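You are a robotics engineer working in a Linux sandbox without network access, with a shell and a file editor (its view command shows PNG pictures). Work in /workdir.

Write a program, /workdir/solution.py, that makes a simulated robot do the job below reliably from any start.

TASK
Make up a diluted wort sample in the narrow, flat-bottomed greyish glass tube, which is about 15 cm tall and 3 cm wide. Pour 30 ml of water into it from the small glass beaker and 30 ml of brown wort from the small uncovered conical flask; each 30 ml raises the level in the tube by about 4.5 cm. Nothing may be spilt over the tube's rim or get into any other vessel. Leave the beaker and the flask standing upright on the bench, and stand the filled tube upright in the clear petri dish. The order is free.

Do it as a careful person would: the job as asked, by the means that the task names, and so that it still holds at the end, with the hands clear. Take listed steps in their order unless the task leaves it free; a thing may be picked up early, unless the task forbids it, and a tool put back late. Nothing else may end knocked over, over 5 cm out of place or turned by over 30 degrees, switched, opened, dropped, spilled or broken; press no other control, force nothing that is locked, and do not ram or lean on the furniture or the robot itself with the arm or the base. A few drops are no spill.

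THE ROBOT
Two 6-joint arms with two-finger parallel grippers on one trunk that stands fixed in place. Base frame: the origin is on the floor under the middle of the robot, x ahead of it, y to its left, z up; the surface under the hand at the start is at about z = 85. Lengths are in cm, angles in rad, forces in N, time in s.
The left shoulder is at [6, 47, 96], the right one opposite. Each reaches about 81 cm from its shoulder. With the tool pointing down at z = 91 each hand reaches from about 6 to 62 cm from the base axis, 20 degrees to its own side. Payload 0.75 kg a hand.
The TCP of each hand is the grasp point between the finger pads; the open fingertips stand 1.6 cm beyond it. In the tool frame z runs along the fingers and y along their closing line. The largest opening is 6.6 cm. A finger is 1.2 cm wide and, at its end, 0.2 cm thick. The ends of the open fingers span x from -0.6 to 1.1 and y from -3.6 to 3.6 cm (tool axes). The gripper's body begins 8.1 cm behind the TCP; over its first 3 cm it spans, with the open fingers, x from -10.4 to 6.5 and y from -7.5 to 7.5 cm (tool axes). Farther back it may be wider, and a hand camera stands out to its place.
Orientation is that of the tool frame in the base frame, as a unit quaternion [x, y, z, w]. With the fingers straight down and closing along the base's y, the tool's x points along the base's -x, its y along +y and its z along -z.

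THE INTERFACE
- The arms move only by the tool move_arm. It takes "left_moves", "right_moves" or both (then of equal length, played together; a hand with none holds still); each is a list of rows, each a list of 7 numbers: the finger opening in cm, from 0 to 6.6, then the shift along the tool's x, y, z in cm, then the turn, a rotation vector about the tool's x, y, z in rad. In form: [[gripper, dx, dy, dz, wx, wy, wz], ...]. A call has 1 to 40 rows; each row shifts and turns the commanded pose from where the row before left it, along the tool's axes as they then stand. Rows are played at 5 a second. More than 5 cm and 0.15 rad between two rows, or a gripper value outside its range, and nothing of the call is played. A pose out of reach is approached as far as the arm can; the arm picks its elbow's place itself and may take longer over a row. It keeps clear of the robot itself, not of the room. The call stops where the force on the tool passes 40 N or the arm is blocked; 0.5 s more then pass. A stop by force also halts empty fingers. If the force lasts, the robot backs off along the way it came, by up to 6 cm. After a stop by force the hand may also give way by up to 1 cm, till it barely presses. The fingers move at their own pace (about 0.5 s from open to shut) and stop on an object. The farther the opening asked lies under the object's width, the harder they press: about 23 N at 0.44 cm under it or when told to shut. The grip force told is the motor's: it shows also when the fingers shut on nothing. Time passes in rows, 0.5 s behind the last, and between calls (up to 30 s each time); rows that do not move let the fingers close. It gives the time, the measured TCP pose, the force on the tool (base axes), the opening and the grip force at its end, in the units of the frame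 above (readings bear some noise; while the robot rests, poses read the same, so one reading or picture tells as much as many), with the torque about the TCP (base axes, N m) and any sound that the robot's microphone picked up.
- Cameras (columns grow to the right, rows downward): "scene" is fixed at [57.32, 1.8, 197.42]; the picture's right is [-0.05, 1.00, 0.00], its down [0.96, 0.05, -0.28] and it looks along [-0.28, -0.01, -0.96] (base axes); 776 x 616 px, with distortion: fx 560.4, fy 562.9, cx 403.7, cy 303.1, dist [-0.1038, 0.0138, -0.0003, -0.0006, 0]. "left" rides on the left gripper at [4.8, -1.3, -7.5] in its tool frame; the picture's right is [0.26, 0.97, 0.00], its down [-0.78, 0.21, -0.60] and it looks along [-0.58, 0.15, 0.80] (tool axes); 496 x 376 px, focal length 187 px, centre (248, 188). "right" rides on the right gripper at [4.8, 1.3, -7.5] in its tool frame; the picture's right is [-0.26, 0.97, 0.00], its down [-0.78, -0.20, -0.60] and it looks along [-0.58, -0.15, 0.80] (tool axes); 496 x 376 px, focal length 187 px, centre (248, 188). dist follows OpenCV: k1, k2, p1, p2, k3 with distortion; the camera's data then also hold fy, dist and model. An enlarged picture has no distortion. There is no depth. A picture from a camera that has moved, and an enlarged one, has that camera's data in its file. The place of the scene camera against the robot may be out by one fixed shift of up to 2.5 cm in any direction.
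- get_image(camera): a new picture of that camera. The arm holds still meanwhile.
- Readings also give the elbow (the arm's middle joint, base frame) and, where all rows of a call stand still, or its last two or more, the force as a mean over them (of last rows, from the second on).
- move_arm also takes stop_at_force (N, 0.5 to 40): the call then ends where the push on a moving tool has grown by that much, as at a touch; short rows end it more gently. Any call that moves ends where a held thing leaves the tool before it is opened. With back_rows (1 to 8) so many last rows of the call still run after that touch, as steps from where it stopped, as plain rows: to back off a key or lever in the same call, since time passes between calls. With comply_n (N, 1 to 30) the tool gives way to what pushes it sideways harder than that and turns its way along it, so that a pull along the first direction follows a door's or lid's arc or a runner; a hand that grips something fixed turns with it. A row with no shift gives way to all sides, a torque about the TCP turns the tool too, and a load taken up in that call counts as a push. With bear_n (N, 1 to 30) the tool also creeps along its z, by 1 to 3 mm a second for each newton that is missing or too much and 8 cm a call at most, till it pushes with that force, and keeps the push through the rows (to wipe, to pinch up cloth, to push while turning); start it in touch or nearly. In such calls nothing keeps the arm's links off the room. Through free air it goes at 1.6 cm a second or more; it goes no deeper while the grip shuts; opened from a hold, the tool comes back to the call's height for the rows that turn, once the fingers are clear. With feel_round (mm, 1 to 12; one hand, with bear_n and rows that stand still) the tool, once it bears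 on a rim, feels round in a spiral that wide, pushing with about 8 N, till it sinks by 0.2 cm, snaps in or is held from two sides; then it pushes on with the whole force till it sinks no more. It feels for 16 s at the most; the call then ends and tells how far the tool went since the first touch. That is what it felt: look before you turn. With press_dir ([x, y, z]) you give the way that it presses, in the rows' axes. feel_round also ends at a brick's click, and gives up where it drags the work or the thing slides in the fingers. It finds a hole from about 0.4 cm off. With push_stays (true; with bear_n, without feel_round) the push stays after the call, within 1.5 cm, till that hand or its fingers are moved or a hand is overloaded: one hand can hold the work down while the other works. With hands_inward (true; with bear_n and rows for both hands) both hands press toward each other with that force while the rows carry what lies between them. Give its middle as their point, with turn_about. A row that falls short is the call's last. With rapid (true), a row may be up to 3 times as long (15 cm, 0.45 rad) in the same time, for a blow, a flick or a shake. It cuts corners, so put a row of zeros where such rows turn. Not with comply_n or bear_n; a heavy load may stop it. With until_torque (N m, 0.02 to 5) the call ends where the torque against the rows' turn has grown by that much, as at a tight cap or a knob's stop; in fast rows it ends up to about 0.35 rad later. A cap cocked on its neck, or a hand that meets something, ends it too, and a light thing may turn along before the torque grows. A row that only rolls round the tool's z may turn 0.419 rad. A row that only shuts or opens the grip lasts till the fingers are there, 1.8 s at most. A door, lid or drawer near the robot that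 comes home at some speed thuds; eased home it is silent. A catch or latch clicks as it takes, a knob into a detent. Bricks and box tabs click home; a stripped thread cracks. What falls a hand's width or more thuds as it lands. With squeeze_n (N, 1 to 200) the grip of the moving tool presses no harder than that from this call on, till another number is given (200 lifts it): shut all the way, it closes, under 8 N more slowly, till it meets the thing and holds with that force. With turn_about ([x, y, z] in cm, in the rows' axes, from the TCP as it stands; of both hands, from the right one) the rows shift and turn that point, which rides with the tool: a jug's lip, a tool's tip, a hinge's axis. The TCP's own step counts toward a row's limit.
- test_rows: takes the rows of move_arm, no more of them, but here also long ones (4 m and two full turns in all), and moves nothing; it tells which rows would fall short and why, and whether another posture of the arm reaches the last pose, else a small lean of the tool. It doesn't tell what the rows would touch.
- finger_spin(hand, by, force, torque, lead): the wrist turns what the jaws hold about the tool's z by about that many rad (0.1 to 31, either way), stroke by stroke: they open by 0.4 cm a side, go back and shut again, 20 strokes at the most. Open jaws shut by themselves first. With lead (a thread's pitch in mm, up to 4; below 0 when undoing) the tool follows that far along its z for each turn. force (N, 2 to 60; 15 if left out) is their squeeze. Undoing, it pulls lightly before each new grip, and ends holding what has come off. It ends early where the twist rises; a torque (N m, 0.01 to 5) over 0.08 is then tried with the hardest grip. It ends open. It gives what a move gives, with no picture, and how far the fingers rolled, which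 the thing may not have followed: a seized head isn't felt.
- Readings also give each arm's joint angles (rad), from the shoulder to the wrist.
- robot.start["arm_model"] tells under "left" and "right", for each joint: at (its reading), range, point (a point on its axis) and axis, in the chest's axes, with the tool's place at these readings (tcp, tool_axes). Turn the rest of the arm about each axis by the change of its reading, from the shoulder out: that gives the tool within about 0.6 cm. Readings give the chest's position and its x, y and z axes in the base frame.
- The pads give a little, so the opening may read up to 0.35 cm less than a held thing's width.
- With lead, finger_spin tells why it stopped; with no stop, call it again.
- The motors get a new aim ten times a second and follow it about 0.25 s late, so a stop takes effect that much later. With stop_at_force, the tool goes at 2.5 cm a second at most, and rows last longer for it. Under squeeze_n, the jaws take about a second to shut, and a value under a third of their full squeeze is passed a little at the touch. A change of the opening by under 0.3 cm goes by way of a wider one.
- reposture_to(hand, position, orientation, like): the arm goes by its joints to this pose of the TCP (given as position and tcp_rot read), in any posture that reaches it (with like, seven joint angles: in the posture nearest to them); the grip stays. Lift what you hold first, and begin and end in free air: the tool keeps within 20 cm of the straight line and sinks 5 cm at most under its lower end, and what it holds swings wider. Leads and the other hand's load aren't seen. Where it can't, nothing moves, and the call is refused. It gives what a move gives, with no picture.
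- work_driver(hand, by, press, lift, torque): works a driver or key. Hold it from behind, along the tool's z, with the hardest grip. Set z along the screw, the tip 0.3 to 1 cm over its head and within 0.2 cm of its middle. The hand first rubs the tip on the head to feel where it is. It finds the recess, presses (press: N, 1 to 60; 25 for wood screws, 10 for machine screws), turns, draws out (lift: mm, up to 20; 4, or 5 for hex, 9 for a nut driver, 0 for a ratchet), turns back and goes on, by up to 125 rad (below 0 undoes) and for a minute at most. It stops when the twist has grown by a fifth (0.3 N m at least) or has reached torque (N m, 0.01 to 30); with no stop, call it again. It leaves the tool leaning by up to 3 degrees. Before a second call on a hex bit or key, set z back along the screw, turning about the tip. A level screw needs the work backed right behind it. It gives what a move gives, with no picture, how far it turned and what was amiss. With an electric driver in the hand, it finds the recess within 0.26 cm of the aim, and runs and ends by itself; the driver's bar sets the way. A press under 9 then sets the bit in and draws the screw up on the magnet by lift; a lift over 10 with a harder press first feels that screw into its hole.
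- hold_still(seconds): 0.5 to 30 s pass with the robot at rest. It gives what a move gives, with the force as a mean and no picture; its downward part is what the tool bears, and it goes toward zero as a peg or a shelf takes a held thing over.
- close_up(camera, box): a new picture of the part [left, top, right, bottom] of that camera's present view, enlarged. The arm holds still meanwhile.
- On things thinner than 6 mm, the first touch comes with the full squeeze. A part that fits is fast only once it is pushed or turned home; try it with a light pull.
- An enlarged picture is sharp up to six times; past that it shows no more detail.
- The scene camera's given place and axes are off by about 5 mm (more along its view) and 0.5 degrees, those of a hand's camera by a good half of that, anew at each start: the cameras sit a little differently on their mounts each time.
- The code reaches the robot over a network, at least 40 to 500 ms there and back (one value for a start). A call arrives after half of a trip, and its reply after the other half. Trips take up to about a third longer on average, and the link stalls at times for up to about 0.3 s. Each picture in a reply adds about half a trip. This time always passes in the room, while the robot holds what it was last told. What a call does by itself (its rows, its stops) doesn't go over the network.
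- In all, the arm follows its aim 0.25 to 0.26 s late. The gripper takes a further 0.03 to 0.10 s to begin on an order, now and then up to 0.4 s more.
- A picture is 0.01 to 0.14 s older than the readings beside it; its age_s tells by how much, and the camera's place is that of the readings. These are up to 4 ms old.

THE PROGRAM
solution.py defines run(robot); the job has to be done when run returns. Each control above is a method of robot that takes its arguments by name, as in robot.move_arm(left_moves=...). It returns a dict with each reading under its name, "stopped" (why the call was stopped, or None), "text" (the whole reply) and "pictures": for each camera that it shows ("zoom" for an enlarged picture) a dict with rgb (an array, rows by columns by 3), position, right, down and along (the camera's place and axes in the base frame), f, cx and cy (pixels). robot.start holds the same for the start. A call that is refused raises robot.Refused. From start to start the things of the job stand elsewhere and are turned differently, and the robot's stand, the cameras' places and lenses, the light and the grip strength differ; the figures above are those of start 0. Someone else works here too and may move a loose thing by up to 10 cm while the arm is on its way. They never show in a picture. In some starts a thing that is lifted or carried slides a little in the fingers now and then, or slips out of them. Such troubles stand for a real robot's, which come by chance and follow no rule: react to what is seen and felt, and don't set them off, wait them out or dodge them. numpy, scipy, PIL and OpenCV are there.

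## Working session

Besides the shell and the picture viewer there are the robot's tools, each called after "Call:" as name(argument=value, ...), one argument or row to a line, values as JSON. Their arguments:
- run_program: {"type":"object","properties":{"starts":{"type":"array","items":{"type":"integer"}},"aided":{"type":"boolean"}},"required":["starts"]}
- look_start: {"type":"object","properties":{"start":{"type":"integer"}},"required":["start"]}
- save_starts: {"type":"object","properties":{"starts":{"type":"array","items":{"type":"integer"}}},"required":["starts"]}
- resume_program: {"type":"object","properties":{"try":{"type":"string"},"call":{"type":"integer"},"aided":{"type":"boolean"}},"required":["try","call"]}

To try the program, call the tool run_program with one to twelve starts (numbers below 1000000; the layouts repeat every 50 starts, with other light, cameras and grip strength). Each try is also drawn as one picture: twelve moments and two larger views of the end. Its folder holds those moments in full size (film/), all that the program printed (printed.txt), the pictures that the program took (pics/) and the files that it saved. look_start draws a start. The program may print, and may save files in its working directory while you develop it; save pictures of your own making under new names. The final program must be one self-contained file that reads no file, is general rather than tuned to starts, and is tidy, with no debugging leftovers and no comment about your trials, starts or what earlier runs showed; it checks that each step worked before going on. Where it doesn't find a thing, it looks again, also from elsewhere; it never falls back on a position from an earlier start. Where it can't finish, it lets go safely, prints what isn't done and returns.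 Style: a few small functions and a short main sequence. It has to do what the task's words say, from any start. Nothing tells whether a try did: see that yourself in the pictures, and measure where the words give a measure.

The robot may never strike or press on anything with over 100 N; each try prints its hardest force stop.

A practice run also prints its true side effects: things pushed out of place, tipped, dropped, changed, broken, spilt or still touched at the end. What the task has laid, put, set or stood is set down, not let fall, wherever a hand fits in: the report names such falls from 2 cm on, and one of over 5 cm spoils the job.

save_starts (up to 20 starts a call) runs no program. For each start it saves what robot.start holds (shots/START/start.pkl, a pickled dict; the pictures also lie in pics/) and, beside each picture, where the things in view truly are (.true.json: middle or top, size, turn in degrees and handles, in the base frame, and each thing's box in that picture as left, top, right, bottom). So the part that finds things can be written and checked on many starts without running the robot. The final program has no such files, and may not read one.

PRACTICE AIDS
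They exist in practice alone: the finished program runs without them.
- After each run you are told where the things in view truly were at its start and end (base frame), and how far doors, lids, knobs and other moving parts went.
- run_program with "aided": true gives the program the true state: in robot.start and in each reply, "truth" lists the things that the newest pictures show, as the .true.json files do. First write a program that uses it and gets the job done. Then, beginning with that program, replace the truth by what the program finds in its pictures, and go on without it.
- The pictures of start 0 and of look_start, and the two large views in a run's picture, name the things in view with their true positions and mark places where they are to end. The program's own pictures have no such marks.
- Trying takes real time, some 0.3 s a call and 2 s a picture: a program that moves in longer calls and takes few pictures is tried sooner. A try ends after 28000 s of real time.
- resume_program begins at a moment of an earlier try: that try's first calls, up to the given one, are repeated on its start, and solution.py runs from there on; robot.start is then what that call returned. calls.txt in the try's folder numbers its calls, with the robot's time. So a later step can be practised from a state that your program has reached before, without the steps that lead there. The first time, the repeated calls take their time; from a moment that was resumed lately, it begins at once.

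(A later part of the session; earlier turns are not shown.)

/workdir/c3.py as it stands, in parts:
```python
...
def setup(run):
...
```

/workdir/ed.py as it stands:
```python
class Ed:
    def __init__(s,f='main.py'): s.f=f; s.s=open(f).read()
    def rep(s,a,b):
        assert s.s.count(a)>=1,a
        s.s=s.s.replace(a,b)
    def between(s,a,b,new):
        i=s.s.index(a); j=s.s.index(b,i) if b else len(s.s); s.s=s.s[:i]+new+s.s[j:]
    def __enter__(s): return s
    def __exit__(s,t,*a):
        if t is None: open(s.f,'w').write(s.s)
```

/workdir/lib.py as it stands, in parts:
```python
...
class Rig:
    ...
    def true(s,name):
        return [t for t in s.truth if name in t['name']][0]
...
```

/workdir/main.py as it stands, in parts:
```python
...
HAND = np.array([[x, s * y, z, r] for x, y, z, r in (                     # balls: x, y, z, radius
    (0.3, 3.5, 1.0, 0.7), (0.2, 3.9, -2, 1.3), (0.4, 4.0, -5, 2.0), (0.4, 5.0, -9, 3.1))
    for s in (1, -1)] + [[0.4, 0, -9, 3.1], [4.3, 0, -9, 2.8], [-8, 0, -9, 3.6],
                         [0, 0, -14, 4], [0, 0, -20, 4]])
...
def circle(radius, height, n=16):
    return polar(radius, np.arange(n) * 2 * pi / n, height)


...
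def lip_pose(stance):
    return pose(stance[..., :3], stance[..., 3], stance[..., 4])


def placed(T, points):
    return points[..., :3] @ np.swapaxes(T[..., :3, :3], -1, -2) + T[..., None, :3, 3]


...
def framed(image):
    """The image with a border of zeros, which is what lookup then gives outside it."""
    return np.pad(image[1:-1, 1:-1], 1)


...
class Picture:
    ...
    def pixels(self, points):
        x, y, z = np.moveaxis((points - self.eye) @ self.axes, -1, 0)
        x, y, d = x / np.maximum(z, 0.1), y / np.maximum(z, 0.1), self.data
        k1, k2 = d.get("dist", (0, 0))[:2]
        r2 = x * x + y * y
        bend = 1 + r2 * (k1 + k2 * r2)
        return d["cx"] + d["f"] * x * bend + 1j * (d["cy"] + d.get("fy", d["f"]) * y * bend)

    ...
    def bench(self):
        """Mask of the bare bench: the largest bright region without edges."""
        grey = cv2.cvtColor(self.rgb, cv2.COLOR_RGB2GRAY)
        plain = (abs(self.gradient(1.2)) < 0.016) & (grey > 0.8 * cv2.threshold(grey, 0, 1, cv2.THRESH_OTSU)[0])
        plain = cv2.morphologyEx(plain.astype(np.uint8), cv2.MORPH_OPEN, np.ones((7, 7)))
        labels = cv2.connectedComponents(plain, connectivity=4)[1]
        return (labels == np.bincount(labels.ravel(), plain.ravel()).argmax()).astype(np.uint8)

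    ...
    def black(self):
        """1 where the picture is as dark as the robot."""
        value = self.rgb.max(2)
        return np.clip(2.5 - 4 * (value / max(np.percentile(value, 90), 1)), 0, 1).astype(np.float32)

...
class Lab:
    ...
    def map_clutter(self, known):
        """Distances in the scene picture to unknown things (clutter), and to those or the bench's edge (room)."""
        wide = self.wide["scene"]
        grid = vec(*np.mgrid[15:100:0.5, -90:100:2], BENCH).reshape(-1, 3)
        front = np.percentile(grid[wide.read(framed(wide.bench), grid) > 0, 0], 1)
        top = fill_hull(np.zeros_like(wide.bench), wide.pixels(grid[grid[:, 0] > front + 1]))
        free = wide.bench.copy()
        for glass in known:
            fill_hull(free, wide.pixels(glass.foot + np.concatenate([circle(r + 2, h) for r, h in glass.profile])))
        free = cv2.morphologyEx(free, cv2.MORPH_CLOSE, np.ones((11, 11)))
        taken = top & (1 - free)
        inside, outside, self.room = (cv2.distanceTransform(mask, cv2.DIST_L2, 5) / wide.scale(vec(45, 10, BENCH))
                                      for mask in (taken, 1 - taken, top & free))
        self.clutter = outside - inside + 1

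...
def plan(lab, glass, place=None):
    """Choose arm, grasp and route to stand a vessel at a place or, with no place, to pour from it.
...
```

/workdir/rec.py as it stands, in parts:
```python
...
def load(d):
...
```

```bash
cd /workdir && sed -n 800,1130p main.py; cat c3.py; cat harness.py
```

```text
               (norm(feet - lab.dish.foot, axis=1) - glass.radius - 5.5) / 3]
    margins += [1 + (reach - arm.distance(feet)) / 8 for arm, reach in reaches]
    merits = np.minimum(np.min(margins, 0), 1) + 0.1 * np.minimum(margins, 2).mean(0)
    merits[0] += 0.25
    for _ in range(6):
        foot = feet[merits.argmax()]
        yield foot, merits.max()
        merits[norm(feet - foot, axis=1) < 5] = -np.inf


def pouring_place(lab):
    """A place for the tube that is handy for both arms and leaves a free way for both pours."""
    reaches = [(arm, 74) for arm in lab.arms]
    reaches += [(lab.nearer_arm(glass), glass.reach) for glass in (lab.flask, lab.beaker)]
    present, best, best_merit = lab.tube.foot, None, -np.inf
    for lab.tube.foot, merit in list(handy_places(lab, lab.tube, reaches)):
        for glass, worst in ((lab.flask, -3), (lab.beaker, -0.5)):
            if merit > best_merit:
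                merit += np.clip(1.5 * (plan_pour(lab, glass).margin - 0.7), worst, 0)
                log("station", glass.name, lab.tube.foot, round(merit, 2))
        if merit > best_merit:
            best, best_merit = lab.tube.foot, merit
    lab.tube.foot = present
    return best


# ---------------------------------------------------------------- handling

class Carrier:
    """An arm that takes a vessel along a route."""

    def __init__(self, lab, arm, glass, grasp, route, margin):
        self.lab, self.arm, self.glass, self.grasp, self.route, self.margin = lab, arm, glass, grasp, route, margin
        self.stance, self.passed, self.holding = route[1], 1, False
        self.watch_from = None          # for a pour, the pose of the other hand

    @property
    def tilt(self):
        return np.arccos((self.arm.tool @ inv(self.grasp))[2, 2])

    def move(self, stance, speed=10, rate=0.3):
        change = stance - self.stance
        seconds = max(norm(change[:3]) / speed, norm(change[3:]) / rate)
        way, self.stance = blend(self.stance, stance, int(5 * seconds) + 2), stance
        try:
            self.arm.play(self.arm.joints(lip_pose(way) @ self.grasp))
        except Mishap:
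            lip = self.arm.tool @ inv(self.grasp)
            self.stance = way[norm(lip_pose(way) - lip, axis=(1, 2)).argmin()]
            raise
        finally:
            lost = self.holding and self.arm.width < 0.12
            self.holding &= not lost
        if lost:
            raise Mishap(f"the {self.glass.name} slipped from the fingers")

    def go(self, index):
        """Along the route, forward or back, to the stance of that index."""
        while self.passed != index:
            following = self.passed + np.sign(index - self.passed)
            self.move(self.route[following])
            self.passed = following

    def hover(self, stance, height):
        self.move(stance + (0, 0, height, 0, 0))
        self.arm.settle()

    def tip(self, tilt, rate=0.3):
        """Tilt the vessel about its lip over the tube."""
        self.move(np.r_[self.route[-1, :4], tilt], 3, rate)

    def tip_back(self):
        self.move(self.stance + (0, 0, 0.5, 0, -0.12))
        self.move(self.route[3])

    def measure(self, pictures):
        """See how the vessel sits in the fingers now, and move the hand to make up for it."""
        mark("held", self)
        tool, body = self.arm.tool, body_pose(self.glass)
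        self.grasp = body @ inv(fit_held(pictures, self.glass, tool @ inv(self.grasp) @ body)) @ tool
        self.move(self.stance)
        mark("measured", self)

    def take(self):
        arm, glass = self.arm, self.glass
        if self.margin < -0.6:
            raise Mishap(f"there is no free way to handle the {glass.name}")
        arm.swing(lip_pose(self.stance) @ self.grasp)
        self.lab.carrier = self
        self.hover(self.route[0], 5)
        mark("hover", self)
        self.lab.check_place(glass, arm)
        self.move(self.route[0], 4)
        arm.settle()
        mark("before grip", self)
        arm.set_jaws(0, squeeze_n=6)
        arm.set_jaws(0, squeeze_n=200)
        mark("gripped", self)
        if not glass.grip_width[0] < arm.width < glass.grip_width[1]:
            raise Mishap(f"the grip on the {glass.name} missed")
        self.holding = True
        self.move(self.route[1], 7)
        mark("lifted", self)

    def set_down(self, stance):
        """Lower the vessel and let go. One that has slid in the fingers is felt to land early."""
        self.hover(stance, 4.5)
        mark("held", self)
        for height in np.linspace(3.1, -0.5, 7):
            self.move(stance + (0, 0, height, 0, 0), 2)
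            if self.lab.state[self.arm.name + "_contact_force"][2] > 15:
                break
        mark("down %.1f" % height, self)
        self.holding = False
        self.arm.set_jaws(self.arm.width + 0.6, self.arm.width + 1.5, 6.6)
        mark("released", self)

    def finish(self):
        """Stand the vessel back where it was taken, if it is still held, and lift the hand off it."""
        if self.holding:
            self.move(self.route[self.passed])
            self.lab.other(self.arm).park()
            self.go(1)
            self.set_down(self.route[0])
        self.arm.set_jaws(6.6)
        self.move(self.route[self.passed])
        self.lab.carrier = None


class Gauge:
    """The free hand's camera, set to watch the tube from the side."""

    def __init__(self, lab, pourer):
        self.lab, self.arm = lab, lab.other(pourer.arm)
        self.find_level = self.wort_level if pourer.glass is lab.flask else self.surface_level
        self.shift, self.dry, self.zero = np.zeros(3), None, 0

    def view(self, point):
        picture = self.lab.zoom(self.arm.name, point, 10)
        picture.eye += self.shift
        return picture

    def take_post(self, post):
        tube = self.lab.tube
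        self.arm.swing(post)
        self.arm.rest()
        self.lab.look(self.arm.name)
        seen, score = fit_standing(self.view(tube.foot + 8 * UP), tube, tube.foot, 0.8)
        if score < 0.26:
            raise Mishap("the tube is not seen where it was")
        self.shift = tube.foot - seen

    def walls(self):
        """Lightness and warmth of colour of the tube's far and near wall, a row for each height of SCALE."""
        foot = self.lab.tube.foot
        picture = self.view(foot + 8 * UP)
        away = np.arctan2(*(foot - picture.eye)[1::-1]) + np.linspace(-0.9, 0.9, 41)
        colour = np.log(cv2.GaussianBlur(picture.rgb.astype(np.float32), (0, 0), 1.5) + 10)
        colour = vec(colour.mean(2), colour[..., 0] - colour[..., 2])
        return [picture.read(colour, foot + polar(radius, away, SCALE[:, None])) for radius in (1.45, -1.45)]

    def wort_level(self):
        """On the far wall, the top of what has turned brown, dark or glinting; drops cover too little to count."""
        light, warm = np.moveaxis(self.walls()[0] - self.dry, -1, 0)
        above = SCALE > min(self.lab.level + 5, 12.5)
        light, warm = light - np.percentile(light[above], 55), warm - np.percentile(warm[above], 35)
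        wet = ((warm > 0.04) | (light > 0.1) | (light < -0.2)).astype(np.uint8)
        cover = cv2.morphologyEx(wet, cv2.MORPH_CLOSE, np.ones((5, 1))).mean(1)
        return max(SCALE[np.cumsum(cover - 0.75).argmax()] + 0.1, TUBE_FLOOR)

    def surface_level(self):
        """The height at which both walls show the edge of a surface, brown or not; NaN if there is none."""
        below_less_above = np.outer(np.repeat([1, -1], 6), np.ones(7)) / 42
        far, near = (cv2.filter2D(wall, -1, below_less_above) / (0.08, 0.04) for wall in self.walls())
        edges = np.tanh([norm(far, axis=2), abs(near[..., 0]) + near[..., 1]])
        scores = np.percentile(edges, 30, axis=2).prod(0) * (abs(SCALE - self.lab.level - 2) < 3) * (SCALE < 12)
        log("surface", scores.max().round(2))
        return SCALE[scores.argmax()] if scores.max() > 0.13 else np.nan

    def tare(self):
        """Note how the dry wall looks, and how the known level reads from here."""
        far, top = self.walls()[0], min(self.lab.level, 11) + 1.3
        self.dry = np.where(SCALE[:, None, None] > top, far, np.median(far[abs(SCALE - top - 0.6) < 0.6], 0))
        level = self.read_at_rest()
        self.zero = np.clip(level - self.lab.level, -0.6, 0.6)
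        self.lab.level = level - self.zero

    def read(self):
        level = self.find_level() - self.zero
        mark("level %.2f" % (level + self.zero), self.lab.carrier, seen=self.lab.tube.foot - self.shift)
        return level

    def read_at_rest(self):
        """The level, once two readings agree."""
        level = np.nan
        for _ in range(8):
            self.lab.wait(2)
            last, level = level, self.read()
            if abs(level - last) < 0.15:
                return level
        raise Mishap("the level in the tube cannot be read")


# ---------------------------------------------------------------- the job

def stand(lab, glass, place, base=None):
    """Stand a vessel at a place, on the bench or on a base."""
    if norm(place - glass.foot) > 2.5:
        hand = plan(lab, glass, place)
        hand.take()
        hand.go(2)
        if base:
            lab.check_place(base, hand.arm)
        hand.set_down(hand.route[3])
        lab.survey()
    if norm((base.foot if base else place) - glass.foot) > 2.5:
        raise Mishap(f"the {glass.name} does not stand where it was put")


def fetch(lab, glass, arms):
    """Bring a vessel to a free place within easy reach of one of the arms."""
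    places = [next(handy_places(lab, glass, [(arm, glass.reach - 5)])) for arm in arms]
    stand(lab, glass, max(places, key=lambda place: place[1])[0])


def arrange(lab):
    """Stand vessels and tube so that both arms can work at the tube."""
    for glass in (lab.flask, lab.beaker):
        nearest = lab.nearer_arm(glass).distance(glass.foot)
        if nearest > glass.reach:
            fetch(lab, glass, [arm for arm in lab.arms if arm.distance(glass.foot) <= max(nearest, glass.reach + 10)])
    stand(lab, lab.tube, pouring_place(lab))


def trickle(hand, gauge, target):
    """Tilt on while watching the level, no farther than the missing liquid calls for."""
    lab, gain, times, tilts = hand.lab, hand.glass.gain, [], []
    enough = max(target - AFTERFLOW, lab.level + 0.15)
    while hand.stance[4] < hand.route[-1, 4]:
        lab.level = max(lab.level, gauge.read())
        if lab.level > enough:
            break
        times.append(lab.state["clock"])
        tilts.append(hand.tilt)
        under_way = gain * max(tilts[-1] - np.interp(times[-1] - FLOW_LAG, times, tilts), 0)
        hand.tip(hand.stance[4] + np.clip(target - lab.level - under_way, 0.05, 0.6) / gain)


def dose(hand, gauge, target):
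    """Tilt on by what brings most of the missing liquid, and let it run out."""
    rise = 0.6 * (target - gauge.lab.level) + 0.8
    hand.tip(min(hand.stance[4] + rise / hand.glass.gain, hand.route[-1, 4]), 0.012)
    hand.lab.wait(FLOW_LAG - 1)


def pour(lab, glass, let_flow):
    """Pour from a vessel, in as many goes as it takes to raise the level in the tube by one portion."""
    target = lab.targets.setdefault(glass, lab.level + PORTION)
    if lab.level > target - SHORTFALL:
        return
    hand = plan_pour(lab, glass)
    if hand.margin < (0.1 if glass.spout is None else 0.35):
        fetch(lab, glass, [hand.arm])
        hand = plan_pour(lab, glass)
    gauge = Gauge(lab, hand)
    hand.take()
    hand.go(2)
    gauge.take_post(hand.watch_from)
    hand.go(3)
    hand.arm.settle()
    hand.arm.rest()
    gauge.tare()
    middle = hand.stance[:3] - polar(4, hand.stance[3])
    hand.measure([gauge.view(middle), lab.zoom("scene", middle, 10)])
    tilt = glass.onset - 0.1
    for _ in range(8):
        if lab.level > target - SHORTFALL:
            return lab.survey()
        hand.tip(tilt)
        hand.arm.settle()
        let_flow(hand, gauge, target)
        tilt = hand.stance[4] - 0.4 / glass.gain
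        hand.tip_back()
        lab.level = gauge.read_at_rest()
        mark("final level %.2f" % (lab.level + gauge.zero), hand, seen=lab.tube.foot - gauge.shift)
    raise Mishap(f"too little has come from the {glass.name}")


def serve(lab):
    stand(lab, lab.tube, lab.dish.foot + 0.4 * UP, lab.dish)


def log(*a): pass
def mark(*a, **k): pass


def attempt(lab, step, *arguments):
    """Try a step till it has worked, with a fresh look at the bench after each mishap."""
    for tries in range(4):
        try:
            if tries:
                lab.survey()
            step(lab, *arguments)
            return True
        except (Mishap, lab.robot.Refused) as why:
            print("Mishap:", why)
            log("MISHAP", why)
    return False


def prepare(lab):
    lab.clear_hands()
    calibrate(lab)
    lab.survey()


def run(robot):
    lab = Lab(robot)
    steps = {"finding the glassware": (prepare,),
             "making room to pour": (arrange,),
             "pouring the wort": (pour, lab.flask, trickle),
             "pouring the water": (pour, lab.beaker, dose),
             "standing the tube in the dish": (serve,)}
    for done, step in enumerate(steps.values()):
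        if not attempt(lab, *step):
            attempt(lab, Lab.clear_hands)
            print("Not done:", ", ".join(list(steps)[done:]))
            return
    print(f"Done: the tube stands in the dish, filled to {lab.level:.1f} cm.")
"""clutter map of the first survey of runs"""
import sys,rec,numpy as np,cv2,main as M,off,cam
from main import *
def setup(run):
    E=rec.load('runs/'+run); P=rec.pictures(E)
    n0=int([l for l in open(f'runs/{run}/log.txt') if ' survey ' in l][0].split()[0][1:])
    n=max(e['n'] for e in E if e['call']=='get_image' and e['n']<n0 and e['kw']['camera']=='scene')
    lab=M.Lab(off.Fake(cam.load(0)[0])); w=lab.wide['scene']=P[n]()
    for l in open(f'runs/{run}/log.txt'):
        if ' survey ' in l: break
        if ' fit ' in l: getattr(lab,l.split()[3]).foot=np.array(l.split('[')[1].split(']')[0].split(),float)
    lab.beaker.spout=np.radians(w.truth['beaker']['yaw']+180) if 'beaker' in w.truth else 0
    lab.map_clutter(lab.things); return lab
if __name__=='__main__':
    ims=[]
    for run in sys.argv[1:]:
        lab=setup(run); w=lab.wide['scene']; k=3
        im=cv2.resize(w.rgb[...,::-1],None,fx=k,fy=k,interpolation=cv2.INTER_CUBIC)
        for th,col in((1,(0,0,255)),(0,(255,0,0))):
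            m=(cv2.resize(lab.clutter,None,fx=k,fy=k)<th).astype(np.uint8); cv2.drawContours(im,cv2.findContours(m,cv2.RETR_LIST,cv2.CHAIN_APPROX_NONE)[0],-1,col,1)
        c=w.pixels((lab.tube.foot+lab.flask.foot+lab.beaker.foot)/3+(3,0,5))*k; im=np.pad(im,((400,400),(400,400),(0,0)))
        ims.append(im[int(c.imag)+70:int(c.imag)+730,int(c.real)+40:int(c.real)+760])
    rec.sheet(ims,3,560)
import sys; sys.path.insert(0,'/workdir')
import numpy as np, traceback, importlib, shutil, time, os, pickle, glob
import main, rec
importlib.reload(rec); importlib.reload(main)
def run(robot,job=None,cached=False):
    shutil.copy('/workdir/main.py','main_used.py')
    r=rec.Rec(robot); f=open('log.txt','w'); t0=time.process_time()
    def log(*a):
        print(f'#{r.n} t={r.last["clock"]:.0f}',*a,file=f,flush=True)
    r.log=log
    def mark(tag,c=None,**kw):
        s=''
        if c is not None:
            g=c.glass; body=c.arm.tool@np.linalg.inv(c.grasp)@main.body_pose(g)
            mid=main.placed(body,np.array([[0,0,g.height/2]]))[0]; tilt=np.degrees(np.arccos(np.clip(body[2,2],-1,1)))
            t=r.truth.get(g.name)
            s=f'{g.name} w={c.arm.width:.2f} tilt {tilt:.1f}'
            if t: s+=f' true {t["tilt"]} true-believed {np.array(t["centre"])-mid}'
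            s+=f' lag {c.arm.tool[:3,3]-c.arm.forward(c.arm.goal)[:3,3]}'
            kw.update(believed=body,tool=c.arm.tool,glass=g.name,tube=c.lab.tube.foot,arm=c.arm.name)
        log('MARK',tag,s); r.note('mark',mark=tag,**kw)
    main.log=log; main.mark=mark
    move=main.Carrier.move
    def cmove(self,*a,**k):
        move(self,*a,**k)
        if self.holding: mark('~',self)
    main.Carrier.move=cmove
    init=main.Picture.__init__
    def pinit(self,*a,**k):
        init(self,*a,**k); r.note('picture',eye=self.eye.copy(),axes=self.axes.copy())
    main.Picture.__init__=pinit
    cal=main.calibrate; cf=(['-']+sorted(glob.glob('/workdir/runs/*_start'+os.getcwd().split('start')[-1]+'/calib.pkl')))[-1]
    def calibrate(lab):
        if cached and os.path.exists(cf):
            lab.scene_correction,lab.arms[0].offsets,lab.arms[1].offsets=pickle.load(open(cf,'rb'))
        else:
            cal(lab); pickle.dump((lab.scene_correction,lab.arms[0].offsets,lab.arms[1].offsets),open('calib.pkl','wb'))
    main.calibrate=calibrate
    try: (job or main.run)(r)
    except Exception as x: print('EXC',repr(x)); log(traceback.format_exc())
    log('END cpu',round(time.process_time()-t0),{k:(v['centre'],v['tilt']) for k,v in r.truth.items()})
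```

```bash
cd /workdir && sed -i 's/circle(r + 2, h) for r, h in glass.profile/circle(r + 0.6, h) for r, h in glass.profile/' main.py && ls runs | tail -12 && python3 c3.py 023_start37 023_start23 023_start34 022_start10 023_start2 023_start21; cat runs/023_start37/log.txt | grep -E "plan|station|MISHAP" | head -40
```

```text
020_start59
021_start59
022_start10
022_start5
022_start56
022_start59
023_start2
023_start21
023_start23
023_start34
023_start37
023_start5
#51 t=152 plan beaker left 1 [ 1.14 -2.09 -0.08  5.61 17.   -0.05 -0.09] -0.12 [0.86 1.78 0.86 1.78 1.28 1.42]
#67 t=186 MISHAP stopped in row 7 (left hand): the held thing left the tool; the commanded pose is now the measured one
#75 t=198 plan beaker left -1 [ 1.17  0.63  0.11  5.5  15.65  0.3  -0.05] -0.09 [0.92 1.01 0.92 1.32 1.31 3.06]
#111 t=257 plan flask left 1 [ 0.2  -0.87 -1.39 15.01  9.56  0.08 -0.03] -0.53 [1.5  0.34 1.3  0.71 1.3  0.78 2.05 0.78]
#111 t=257 station flask [40.  5. 85.] 0.57
#111 t=257 plan beaker left -1 [ 1.    1.33 -1.18 16.95 11.86 -0.09 -0.18] -0.6 [1.31 0.88 0.82 0.75 0.82 3.89 0.83 1.79]
#111 t=257 station beaker [40.  5. 85.] 0.57
#111 t=257 plan flask left 1 [ 0.24 -0.87 -1.06 13.5  17.    0.29  0.12] -0.5 [1.51 0.32 1.51 0.78 1.61 0.78 1.8  0.78]
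#111 t=257 station flask [45.   6.5 85. ] 0.3
#111 t=257 plan flask left 1 [ 0.31 -0.88 -1.53 16.22 16.39 -0.05  0.4 ] -0.48 [1.4  0.28 0.91 0.94 0.91 0.85 1.87 0.85]
#111 t=257 station flask [39.  0. 85.] 0.1
#111 t=257 plan flask left 1 [ 0.19 -0.84 -0.73 12.69  8.59 -0.35 -0.2 ] -1.64 [1.52 0.3  1.52 0.67 1.67 0.7  1.66 0.38]
#111 t=257 station flask [53. 14. 85.] 0.1
#111 t=257 plan flask left 1 [ 0.25 -0.86 -0.95 12.61 14.85 -0.56 -0.22] -1.09 [1.52 0.3  1.52 0.78 1.6  0.78 1.72 0.36]
#111 t=257 station flask [49.5  9.5 85. ] 0.08
#111 t=257 plan tube left -1 [ 0.77  1.06  0.19 15.48 12.88 -0.15  0.23] 0.06 [0.99 0.82 0.99 1.18 1.32 1.42]
#151 t=334 plan flask left 1 [ 0.23 -0.34 -1.91  7.88 16.87  0.25 -0.05] -0.52 [0.97 0.42 0.97 0.6  1.08 0.78 2.03 0.78]
#262 t=486 plan beaker left -1 [ 1.    1.33 -1.18 17.   11.7   0.37  0.04] -0.61 [1.31 0.91 0.83 0.74 0.83 3.29 0.84 1.28]
#354 t=665 plan tube right 1 [ 0.58 -0.96 -0.5  16.34 15.12 -0.1   0.01] 0.15 [0.99 2.24 0.99 2.83 1.2  8.24]
```

View /workdir/m.png

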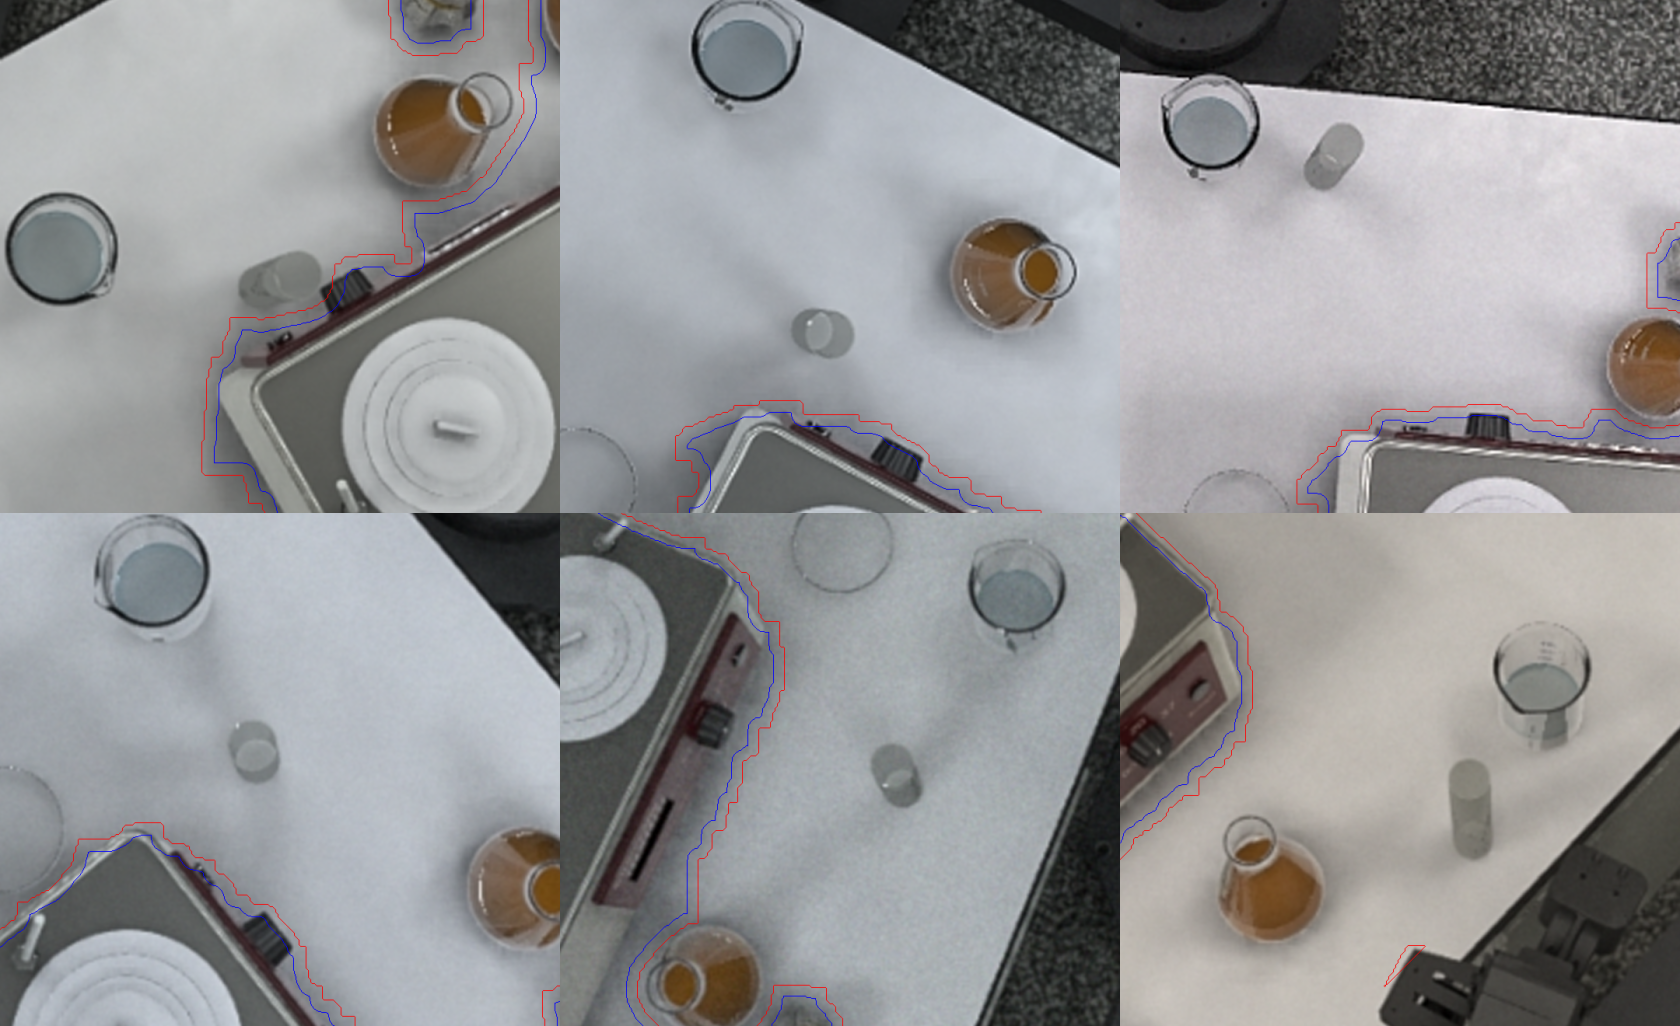

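```bash
cd /workdir && grep -n "circle(r + " main.py; cat off2.py; cat offall2.sh; python3 - <<'E'
import rec,c3
lab=c3.setup('023_start37'); w=lab.wide['scene']
for k,v in w.truth.items(): print(k,v)
E
```

```text
614:            fill_hull(free, wide.pixels(glass.foot + np.concatenate([circle(r + 0.6, h) for r, h in glass.profile])))
import sys,numpy as np,main as M,off
from main import *
def report(lab,c,tag):
    g=c.glass; radii,heights=np.transpose(g.profile); h=np.linspace(radii[0]/2,g.height-radii[-1]/2,5); R=np.r_[HAND[:,3],1.1*np.interp(h,heights,radii)]
    o=[]
    for leg,(a,b) in enumerate(zip(c.route,c.route[1:])):
        lips=lip_pose(np.linspace(a,b,30)); B=np.concatenate([placed(lips@c.grasp,HAND),placed(lips@body_pose(g),np.outer(h,UP))],-2)
        z=B[...,2]; w=lab.wide['scene']
        G={'clutter':np.maximum(np.maximum(w.read(lab.clutter,B),w.read(lab.clutter,B*(1,1,0)+BENCH*UP)),z-CLUTTER_TOP)-R}
        for t in lab.things:
            if t not in(g,lab.dish) and not(t is lab.tube and leg>1):
                r,hh=np.transpose(t.profile); G[t.name]=np.maximum(norm((B-t.foot)[...,:2],axis=-1)-np.interp(z-BENCH,hh,r),z-BENCH-t.height)-R
        for k,v in G.items():
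            if v.min()<.7: i=np.unravel_index(v.argmin(),v.shape); o.append(f'leg{leg} {k} {v.min():.1f} t={i[0]} ball{i[1]} {B[i].round()}')
    el=c.arm.joints(lip_pose(c.route)@c.grasp)[:,2].min()
    if el<.45: o.append('elbow %.2f'%el)
    if o or c.margin<.4: print(s,'  ',tag,g.name,c.arm.name,'m=%.2f'%c.margin,g.foot[:2].round(),'; '.join(o),flush=True)
import os
if os.environ.get("V"): M.log=print
for s in map(int,sys.argv[1:]):
    lab=off.setup(s%100); moves=[]
    if s>=100:
        rg=np.random.default_rng(s); lab.beaker.spout=rg.uniform(-pi,pi)
        for g in lab.things:
            for _ in range(200):
                f=g.foot+polar(rg.uniform(2,8),rg.uniform(0,7))
                if lab.wide['scene'].read(lab.room,f)>g.radius+2.5 and f[0]<(70 if g is lab.dish else 55) and all(norm(f-o.foot)>g.radius+o.radius+5 for o in lab.things if o is not g): g.foot=f; break
    def stand(lab,g,P):
        if norm(P-g.foot)>2.5:
            c=M.plan(lab,g,P); report(lab,c,'stand'); g.foot=P; moves.append(g.name[0]+'%d,%d'%tuple(P[:2]))
            if g.spout is not None: g.spout+=c.route[-1,3]-c.route[0,3]
    M.stand=stand; M.arrange(lab)
    for g in (lab.flask,lab.beaker):
        c=M.plan_pour(lab,g)
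        if c.margin<(.1 if g.spout is None else .35): M.fetch(lab,g,[c.arm]); c=M.plan_pour(lab,g)
        report(lab,c,'pour')
    stand(lab,lab.tube,lab.dish.foot)
    print(s,'moves',*moves,flush=True)
(python3 off2.py $(seq ${1}00 ${1}19) > o1.txt & python3 off2.py $(seq ${1}20 ${1}39) > o2.txt; wait); cat o1.txt o2.txt | grep -v moves | sed 's/\. / /g; s/  */ /g' | cut -c1-200; cat o1.txt o2.txt | grep moves | sed 's/ moves/:/' | tr '\n' ';'
beaker {'name': 'small beaker', 'centre': [47.9, 2.0, 89.8], 'size': [7.7, 7.5, 9.6], 'yaw': -161.0, 'tilt': 0, 'foot_top_z': [85.0, 94.6]}
tube {'name': 'comparison tube', 'centre': [57.1, 14.1, 92.5], 'size': [3.2, 3.2, 15.0], 'yaw': 25.0, 'tilt': 0, 'foot_top_z': [85.0, 100.0]}
flask {'name': 'small wort flask', 'centre': [53.4, 30.9, 92.1], 'size': [8.5, 8.5, 14.2], 'yaw': -7.0, 'tilt': 0, 'foot_top_z': [85.0, 99.2]}
dish {'name': 'petri dish', 'centre': [57.4, -17.0, 85.7], 'size': [8.8, 8.8, 1.4], 'yaw': -2.0, 'tilt': 0, 'foot_top_z': [85.0, 86.4]}
```

```bash
cd /workdir && cat off.py; ls shots/37/pics; python3 - <<'E'
import json
for t in (lambda d: d if isinstance(d,list) else d.get('things',d))(json.load(open('shots/37/pics/000_scene.true.json'))): print(t)
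E
python3 - <<'E'
import c3,main as M,numpy as np
from main import *
M.log=print
lab=c3.setup('023_start37')
for i in range(3):
    c=M.plan(lab,lab.tube,np.array([40,5,85.]))
    T=lip_pose(c.route[0])@c.grasp
    print(placed(T,HAND)[:8].round(1).tolist())
E
```

```text
"""offline: planner on the saved starts, with true places"""
import sys,time,numpy as np,cv2,cam,main as M
from rec import NAMES,sheet
class Fake:
    def __init__(s,d): s.start=d
    def get_image(s,camera): return s.start
def setup(s):
    d,t=cam.load(s); lab=M.Lab(Fake(d)); w=lab.look('scene')
    for g in lab.things:
        x=[a for a in t if a['name']==NAMES[g.name]][0]; g.foot=np.r_[x['centre'][:2],85.]
        if g.name=='beaker': g.spout=np.radians(x['yaw']+180)
    f,_=M.maximise(lambda F:M.standing_match(w,lab.tube,F,1.),lab.tube.foot-(3,3,0),lab.tube.foot+(3,3,0))
    lab.scene_correction=M.pose(lab.tube.foot-f); w=lab.look('scene'); hands=np.zeros_like(w.bench)
    lab.map_clutter(lab.things); return lab
if __name__=='__main__':
  for s in map(int,sys.argv[1:]):
    lab=setup(s); o=[]
    def log(k,*a):
        if k=='plan': o.append(f'{a[0][0]}{a[1][0]}'+(f'{a[2]:+d} {np.delete(a[3],1).round(1)} {a[4]} '+' '.join(f'{"eg"[i%2]}{i//2}={m:.1f}' for i,m in enumerate(a[5]) if m<.7) if a[4]<-.25 else ''))
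        elif k=='station': o.append(f'S{a[0][0]} {a[1][:2].round().astype(int)} {a[2]}')
        else: o.append(f'w{a[0][0]:.1f}'+''.join(f' {n}={m:.1f}' for n,m in zip(('E','A','S','C','R'),a[2]) if m<.7))
    M.log=log; t0=time.time()
    def stand(lab,g,P):
        if P is not g.foot: M.plan(lab,g,P); g.foot=P
    def stand(lab,g,P):
        if np.linalg.norm(P-g.foot)>2.5:
            c=M.plan(lab,g,P); g.foot=P
            if g.spout is not None: g.spout+=c.route[-1,3]-c.route[0,3]
    M.stand=stand
    try:
        M.arrange(lab)
        for g in (lab.flask,lab.beaker):
            if M.plan(lab,g).margin<(0 if g.spout is None else .4): M.fetch(lab,g)
            else: o.pop()
            c=M.plan(lab,g); M.watching_pose(lab,lab.other(c.arm),c)
        stand(lab,lab.tube,lab.dish.foot)
    except M.Mishap as e: o.append('FAIL')
    print(s,'|'.join(' '.join(x.replace('. ',' ').replace('.]',']').replace('[ ','[').split()) for x in o),flush=True)
000_left.json
000_left.png
000_left.true.json
000_right.json
000_right.png
000_right.true.json
000_scene.json
000_scene.png
000_scene.true.json
{'name': 'small beaker', 'centre': [47.9, 2.0, 89.8], 'size': [7.7, 7.5, 9.6], 'yaw': -161.0, 'tilt': 0, 'foot_top_z': [85.0, 94.6], 'box': [404, 289, 452, 337]}
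{'name': 'comparison tube', 'centre': [57.1, 14.1, 92.5], 'size': [3.2, 3.2, 15.0], 'yaw': 25.0, 'tilt': 0, 'foot_top_z': [85.0, 100.0], 'box': [504, 313, 540, 338]}
{'name': 'culture bench', 'top': [60.0, -35.0, 85.0], 'size': [50.0, 250.0], 'yaw': 180.0}
{'name': 'small wort flask', 'centre': [53.4, 30.9, 92.1], 'size': [8.5, 8.5, 14.2], 'yaw': -7.0, 'tilt': 0, 'foot_top_z': [85.0, 99.2], 'box': [562, 237, 621, 287]}
{'name': 'petri dish', 'centre': [57.4, -17.0, 85.7], 'size': [8.8, 8.8, 1.4], 'yaw': -2.0, 'tilt': 0, 'foot_top_z': [85.0, 86.4], 'box': [330, 395, 382, 447]}
{'name': 'paper cover', 'centre': [40.5, 64.6, 101.3], 'size': [5.0, 5.0, 5.4], 'yaw': -177.0, 'tilt': 0, 'foot_top_z': [98.6, 104.0], 'box': [717, 55, 769, 106]}
{'name': 'paper cover', 'centre': [52.2, 48.0, 101.0], 'size': [5.0, 5.0, 4.9], 'yaw': -177.0, 'tilt': 0, 'foot_top_z': [98.6, 103.5], 'box': [672, 167, 725, 213]}
{'name': 'paper cover', 'centre': [52.1, 59.5, 100.9], 'size': [5.0, 5.0, 4.6], 'yaw': -156.0, 'tilt': 0, 'foot_top_z': [98.6, 103.2], 'box': [728, 133, 780, 181]}
{'name': 'paper cover', 'centre': [44.3, 37.3, 89.3], 'size': [4.7, 4.7, 5.0], 'yaw': 180.0, 'tilt': 10, 'foot_top_z': [86.3, 92.4], 'box': [573, 176, 612, 220]}
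{'name': 'large wort flask', 'centre': [40.5, 64.6, 93.8], 'size': [10.5, 10.5, 17.6], 'yaw': -177.0, 'tilt': 0, 'foot_top_z': [85.0, 102.6], 'box': [675, 76, 741, 141]}
{'name': 'large wort flask', 'centre': [52.2, 48.0, 93.8], 'size': [10.5, 10.5, 17.6], 'yaw': -177.0, 'tilt': 0, 'foot_top_z': [85.0, 102.6], 'box': [634, 179, 698, 239]}
{'name': 'large water flask', 'centre': [52.1, 59.5, 93.8], 'size': [10.5, 10.5, 17.6], 'yaw': -156.0, 'tilt': 0, 'foot_top_z': [85.0, 102.6], 'box': [686, 147, 767, 208]}
{'name': 'paper cover', 'centre': [52.4, 72.5, 100.9], 'size': [5.0, 5.0, 4.6], 'yaw': -157.0, 'tilt': 0, 'foot_top_z': [98.6, 103.2], 'box': [787, 102, 816, 149]}
{'name': 'bath lid', 'centre': [69.8, 52.1, 104.4], 'size': [6.8, 6.8, 1.9], 'yaw': -160.0, 'tilt': 0, 'foot_top_z': [103.5, 105.4], 'box': [769, 248, 811, 294]}
{'name': 'large water flask', 'centre': [52.4, 72.5, 93.8], 'size': [10.5, 10.5, 17.6], 'yaw': -157.0, 'tilt': 0, 'foot_top_z': [85.0, 102.6], 'box': [745, 115, 815, 177]}
{'name': 'bath ring', 'centre': [69.8, 52.1, 103.2], 'size': [13.8, 13.8, 1.3], 'yaw': 180.0, 'tilt': 0, 'foot_top_z': [102.6, 103.9], 'box': [745, 227, 818, 317]}
plan tube left 1 [ 0.67 -1.88 -0.25 16.52 17.    0.08  0.08] -0.14 [0.96 0.63 1.05 0.63 1.01 0.97]
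[[58.2, 17.3, 95.3], [56.1, 10.7, 95.3], [56.2, 18.4, 97.3], [53.8, 11.0, 97.3], [53.9, 19.3, 99.0], [51.4, 11.7, 99.0], [51.2, 21.2, 101.5], [48.1, 11.7, 101.5]]
plan tube left 1 [ 0.64 -1.84 -0.3  16.87 17.    0.12 -0.21] -0.15 [1.05 0.63 1.06 0.63 0.96 0.92]
[[58.1, 17.4, 95.4], [56.3, 10.7, 95.4], [56.0, 18.4, 97.2], [53.9, 10.9, 97.2], [53.6, 19.2, 98.9], [51.4, 11.5, 98.9], [50.7, 21.0, 101.3], [48.1, 11.3, 101.3]]
plan tube left -1 [ 0.63  1.32 -0.19 15.54 15.5  -0.1   0.11] -0.13 [1.07 0.63 1.13 0.63 1.43 1.04]
[[58.1, 17.4, 95.4], [56.3, 10.7, 95.4], [55.9, 18.4, 97.2], [53.9, 10.9, 97.2], [53.5, 19.1, 98.8], [51.5, 11.4, 98.8], [50.6, 20.9, 101.2], [48.1, 11.2, 101.2]]
```

```bash
cd /workdir && python3 - <<'E'
from ed import Ed
with Ed() as e:
    e.rep('''    @cached_property
    def shown(self):
        """0 where the robot is in the way."""
        robot = cv2.morphologyEx(self.black.round(), cv2.MORPH_OPEN, np.ones((21, 21)))
        return framed(1 - cv2.dilate(robot, np.ones((9, 9))))
''','''    def near_black(self, size):
        """1 on and around black things that are at least so many pixels wide."""
        return cv2.dilate(cv2.morphologyEx(self.black.round(), cv2.MORPH_OPEN, np.ones((size, size))), np.ones((9, 9)))

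    @cached_property
    def shown(self):
        """0 where the robot is in the way."""
        return framed(1 - self.near_black(21))
''')
    e.rep('''        free = cv2.morphologyEx(free, cv2.MORPH_CLOSE, np.ones((11, 11)))
''','''        free = cv2.morphologyEx(free, cv2.MORPH_CLOSE, np.ones((11, 11))) & (wide.near_black(7) == 0)
''')
E
python3 c3.py 023_start37 023_start23 023_start34 022_start10 023_start2 023_start5
python3 - <<'E'
import c3,main as M,numpy as np
from main import *
M.log=print
lab=c3.setup('023_start37')
for i in range(3):
    c=M.plan(lab,lab.tube,np.array([40,5,85.]))
    T=lip_pose(c.route[0])@c.grasp
    print(placed(T,HAND)[:8].round(1).tolist())
E
```

```text
plan tube left -1 [ 0.68  1.49 -0.15 14.08 14.56  0.07  0.26] -0.35 [1.02 0.42 1.02 0.63 1.29 1.  ]
[[57.5, 17.6, 95.3], [56.9, 10.7, 95.3], [55.2, 18.2, 97.3], [54.6, 10.4, 97.3], [52.8, 18.5, 99.0], [52.2, 10.5, 99.0], [49.8, 19.7, 101.6], [49.0, 9.8, 101.6]]
plan tube left -1 [ 0.53  1.47  0.   15.57 15.48 -0.14 -0.01] -0.33 [1.16 0.41 1.16 0.63 1.29 1.04]
[[57.7, 17.6, 95.4], [57.0, 10.6, 95.4], [55.2, 18.3, 97.0], [54.4, 10.5, 97.0], [52.5, 18.6, 98.4], [51.7, 10.7, 98.4], [49.2, 20.0, 100.4], [48.2, 10.0, 100.4]]
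plan tube left -1 [ 0.66  1.49 -0.26 16.28 14.96 -0.04  0.15] -0.33 [0.96 0.42 0.96 0.63 1.36 1.03]
[[57.5, 17.6, 95.3], [56.9, 10.7, 95.3], [55.2, 18.2, 97.3], [54.6, 10.5, 97.3], [52.8, 18.5, 99.0], [52.1, 10.6, 99.0], [49.7, 19.8, 101.4], [48.9, 9.8, 101.4]]
```

View /workdir/m.png

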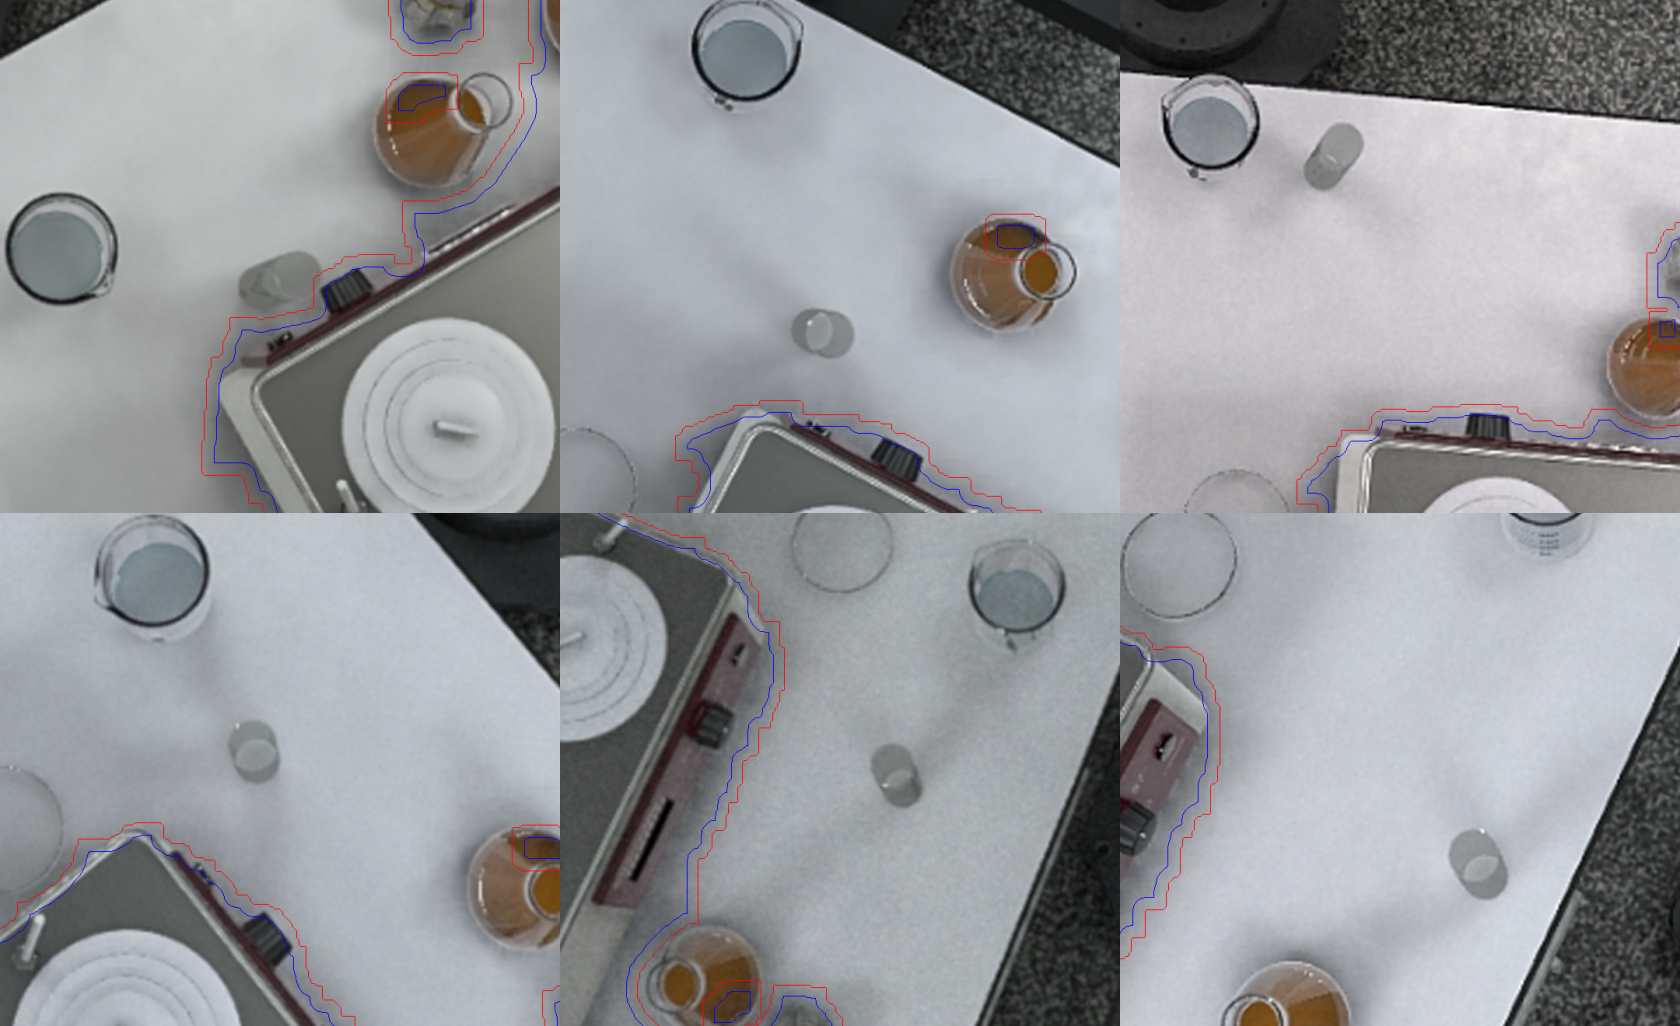

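```bash
cd /workdir && python3 - <<'E'
from ed import Ed
with Ed() as e:
    e.rep('''    def near_black(self, size):
        """1 on and around black things that are at least so many pixels wide."""
        return cv2.dilate(cv2.morphologyEx(self.black.round(), cv2.MORPH_OPEN, np.ones((size, size))), np.ones((9, 9)))

''','')
    e.rep("framed(1 - self.near_black(21))","framed(1 - blots(self.black > 0.5, 21))")
    e.rep('''def fill_hull(''','''def blots(mask, size):
    """The parts of a mask that are at least so many pixels wide, with a margin round them."""
    return cv2.dilate(cv2.morphologyEx(mask.astype(np.uint8), cv2.MORPH_OPEN, np.ones((size, size))), np.ones((9, 9)))


def fill_hull(''')
    e.rep('''        free = wide.bench.copy()
        for glass in known:
            fill_hull(free, wide.pixels(glass.foot + np.concatenate([circle(r + 0.6, h) for r, h in glass.profile])))
        free = cv2.morphologyEx(free, cv2.MORPH_CLOSE, np.ones((11, 11))) & (wide.near_black(7) == 0)
''','''        ware = np.zeros_like(top)
        for glass in known:
            fill_hull(ware, wide.pixels(glass.foot + np.concatenate([circle(r + 0.7, h) for r, h in glass.profile])))
        free = cv2.morphologyEx(wide.bench | ware, cv2.MORPH_CLOSE, np.ones((11, 11)))
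        free &= 1 - blots(wide.black > 0.5 + ware, 7)
''')
E
python3 c3.py 023_start37 023_start23 023_start34 022_start10 023_start2 023_start5; timeout 560 bash offall2.sh 0
```

```text
2 stand flask left m=-0.94 [49 40.] leg0 clutter -1.5 t=1 ball10 [ 46 35 108.]; leg1 clutter -3.1 t=7 ball13 [ 47 33 100.]
5 stand tube left m=-0.98 [38 20.] leg1 clutter -3.2 t=6 ball13 [39 14 98.]
5 pour flask left m=0.22 [46 34.] leg1 clutter 0.4 t=16 ball13 [ 49 18 107.]
5 stand tube left m=0.45 [42 -8.] elbow 0.40
10 pour flask left m=0.13 [44 36.] leg0 clutter 0.3 t=0 ball3 [42 33 98.]
10 stand tube left m=-0.01 [52 14.] leg0 beaker -0.3 t=3 ball9 [46 7 95.]; elbow 0.39
14 stand beaker left m=0.42 [55 1.] elbow 0.38
23 stand tube left m=0.21 [46 10.] leg2 clutter 0.5 t=5 ball6 [ 58 17 109.]; elbow 0.39
24 stand tube left m=0.17 [52 11.] leg0 flask 0.4 t=0 ball6 [ 44 15 103.]
30 stand flask left m=-0.78 [49 42.] leg0 clutter -0.1 t=0 ball5 [51 37 98.]; leg1 clutter -2.9 t=12 ball13 [ 45 35 102.]
34 stand flask left m=0.20 [54 43.] leg0 clutter 0.5 t=0 ball2 [50 43 97.]
34 stand tube left m=0.08 [48 14.] leg2 clutter 0.2 t=5 ball4 [ 64 14 108.]
37 stand flask left m=0.23 [53 31.] leg0 clutter 0.6 t=10 ball3 [ 56 28 103.]; leg0 beaker 0.6 t=0 ball9 [50 22 96.]; leg1 clutter 0.3 t=4 ball13 [ 53 27 104.]
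0: t45,10 t55,-13;1: t45,-13 t61,0;2: b42,-22 t35,0 f41,13 t53,3;3: t35,0 t54,4;4: b41,-30 t39,-5 t58,-11;5: b47,-21 t42,-7 t69,8;6: t46,-9 t65,-15;7: t35,-17 t69,-9;8: t40,-1 b50,-30 t55,-2;9: t35,2 t54,-15;10: b42,11 t52,14 t70,10;11: b46,-27 t43,-8 t70,-13;12: t36,-15 t58,-3;13: t34,3 t64,-22;14: b38,6 t59,-17;15: b42,-23 t39,-4 t60,-1;16: t34,11 t62,37;17: t34,-2 t46,-12;18: t35,-16 t48,-9;19: b42,-30 t39,-4 t63,-5;20: b42,-25 t39,-5 t61,-7;21: t34,-20 t58,-16;22: b42,-23 t39,-5 t61,-13;23: t46,9 t67,14;24: t37,-3 t55,-14;25: t35,-1 t54,5;26: t39,0 t55,-21;27: b46,-30 t43,-8 t60,-14;28: t44,-9 t64,-2;29: t68,-15;30: t36,1 f39,27 b42,12 t54,-11;31: b41,-24 t38,-4 t64,-3;32: t35,-18 t61,5;33: t34,3 t55,-2;34: t48,13 f46,28 t69,9;35: t35,-1 t56,-24;36: b44,-30 t39,-4 t64,4;37: b44,17 t40,5 f52,2 t57,-17;38: t37,-13 t67,-12;39: t35,-16 t58,-15;
```

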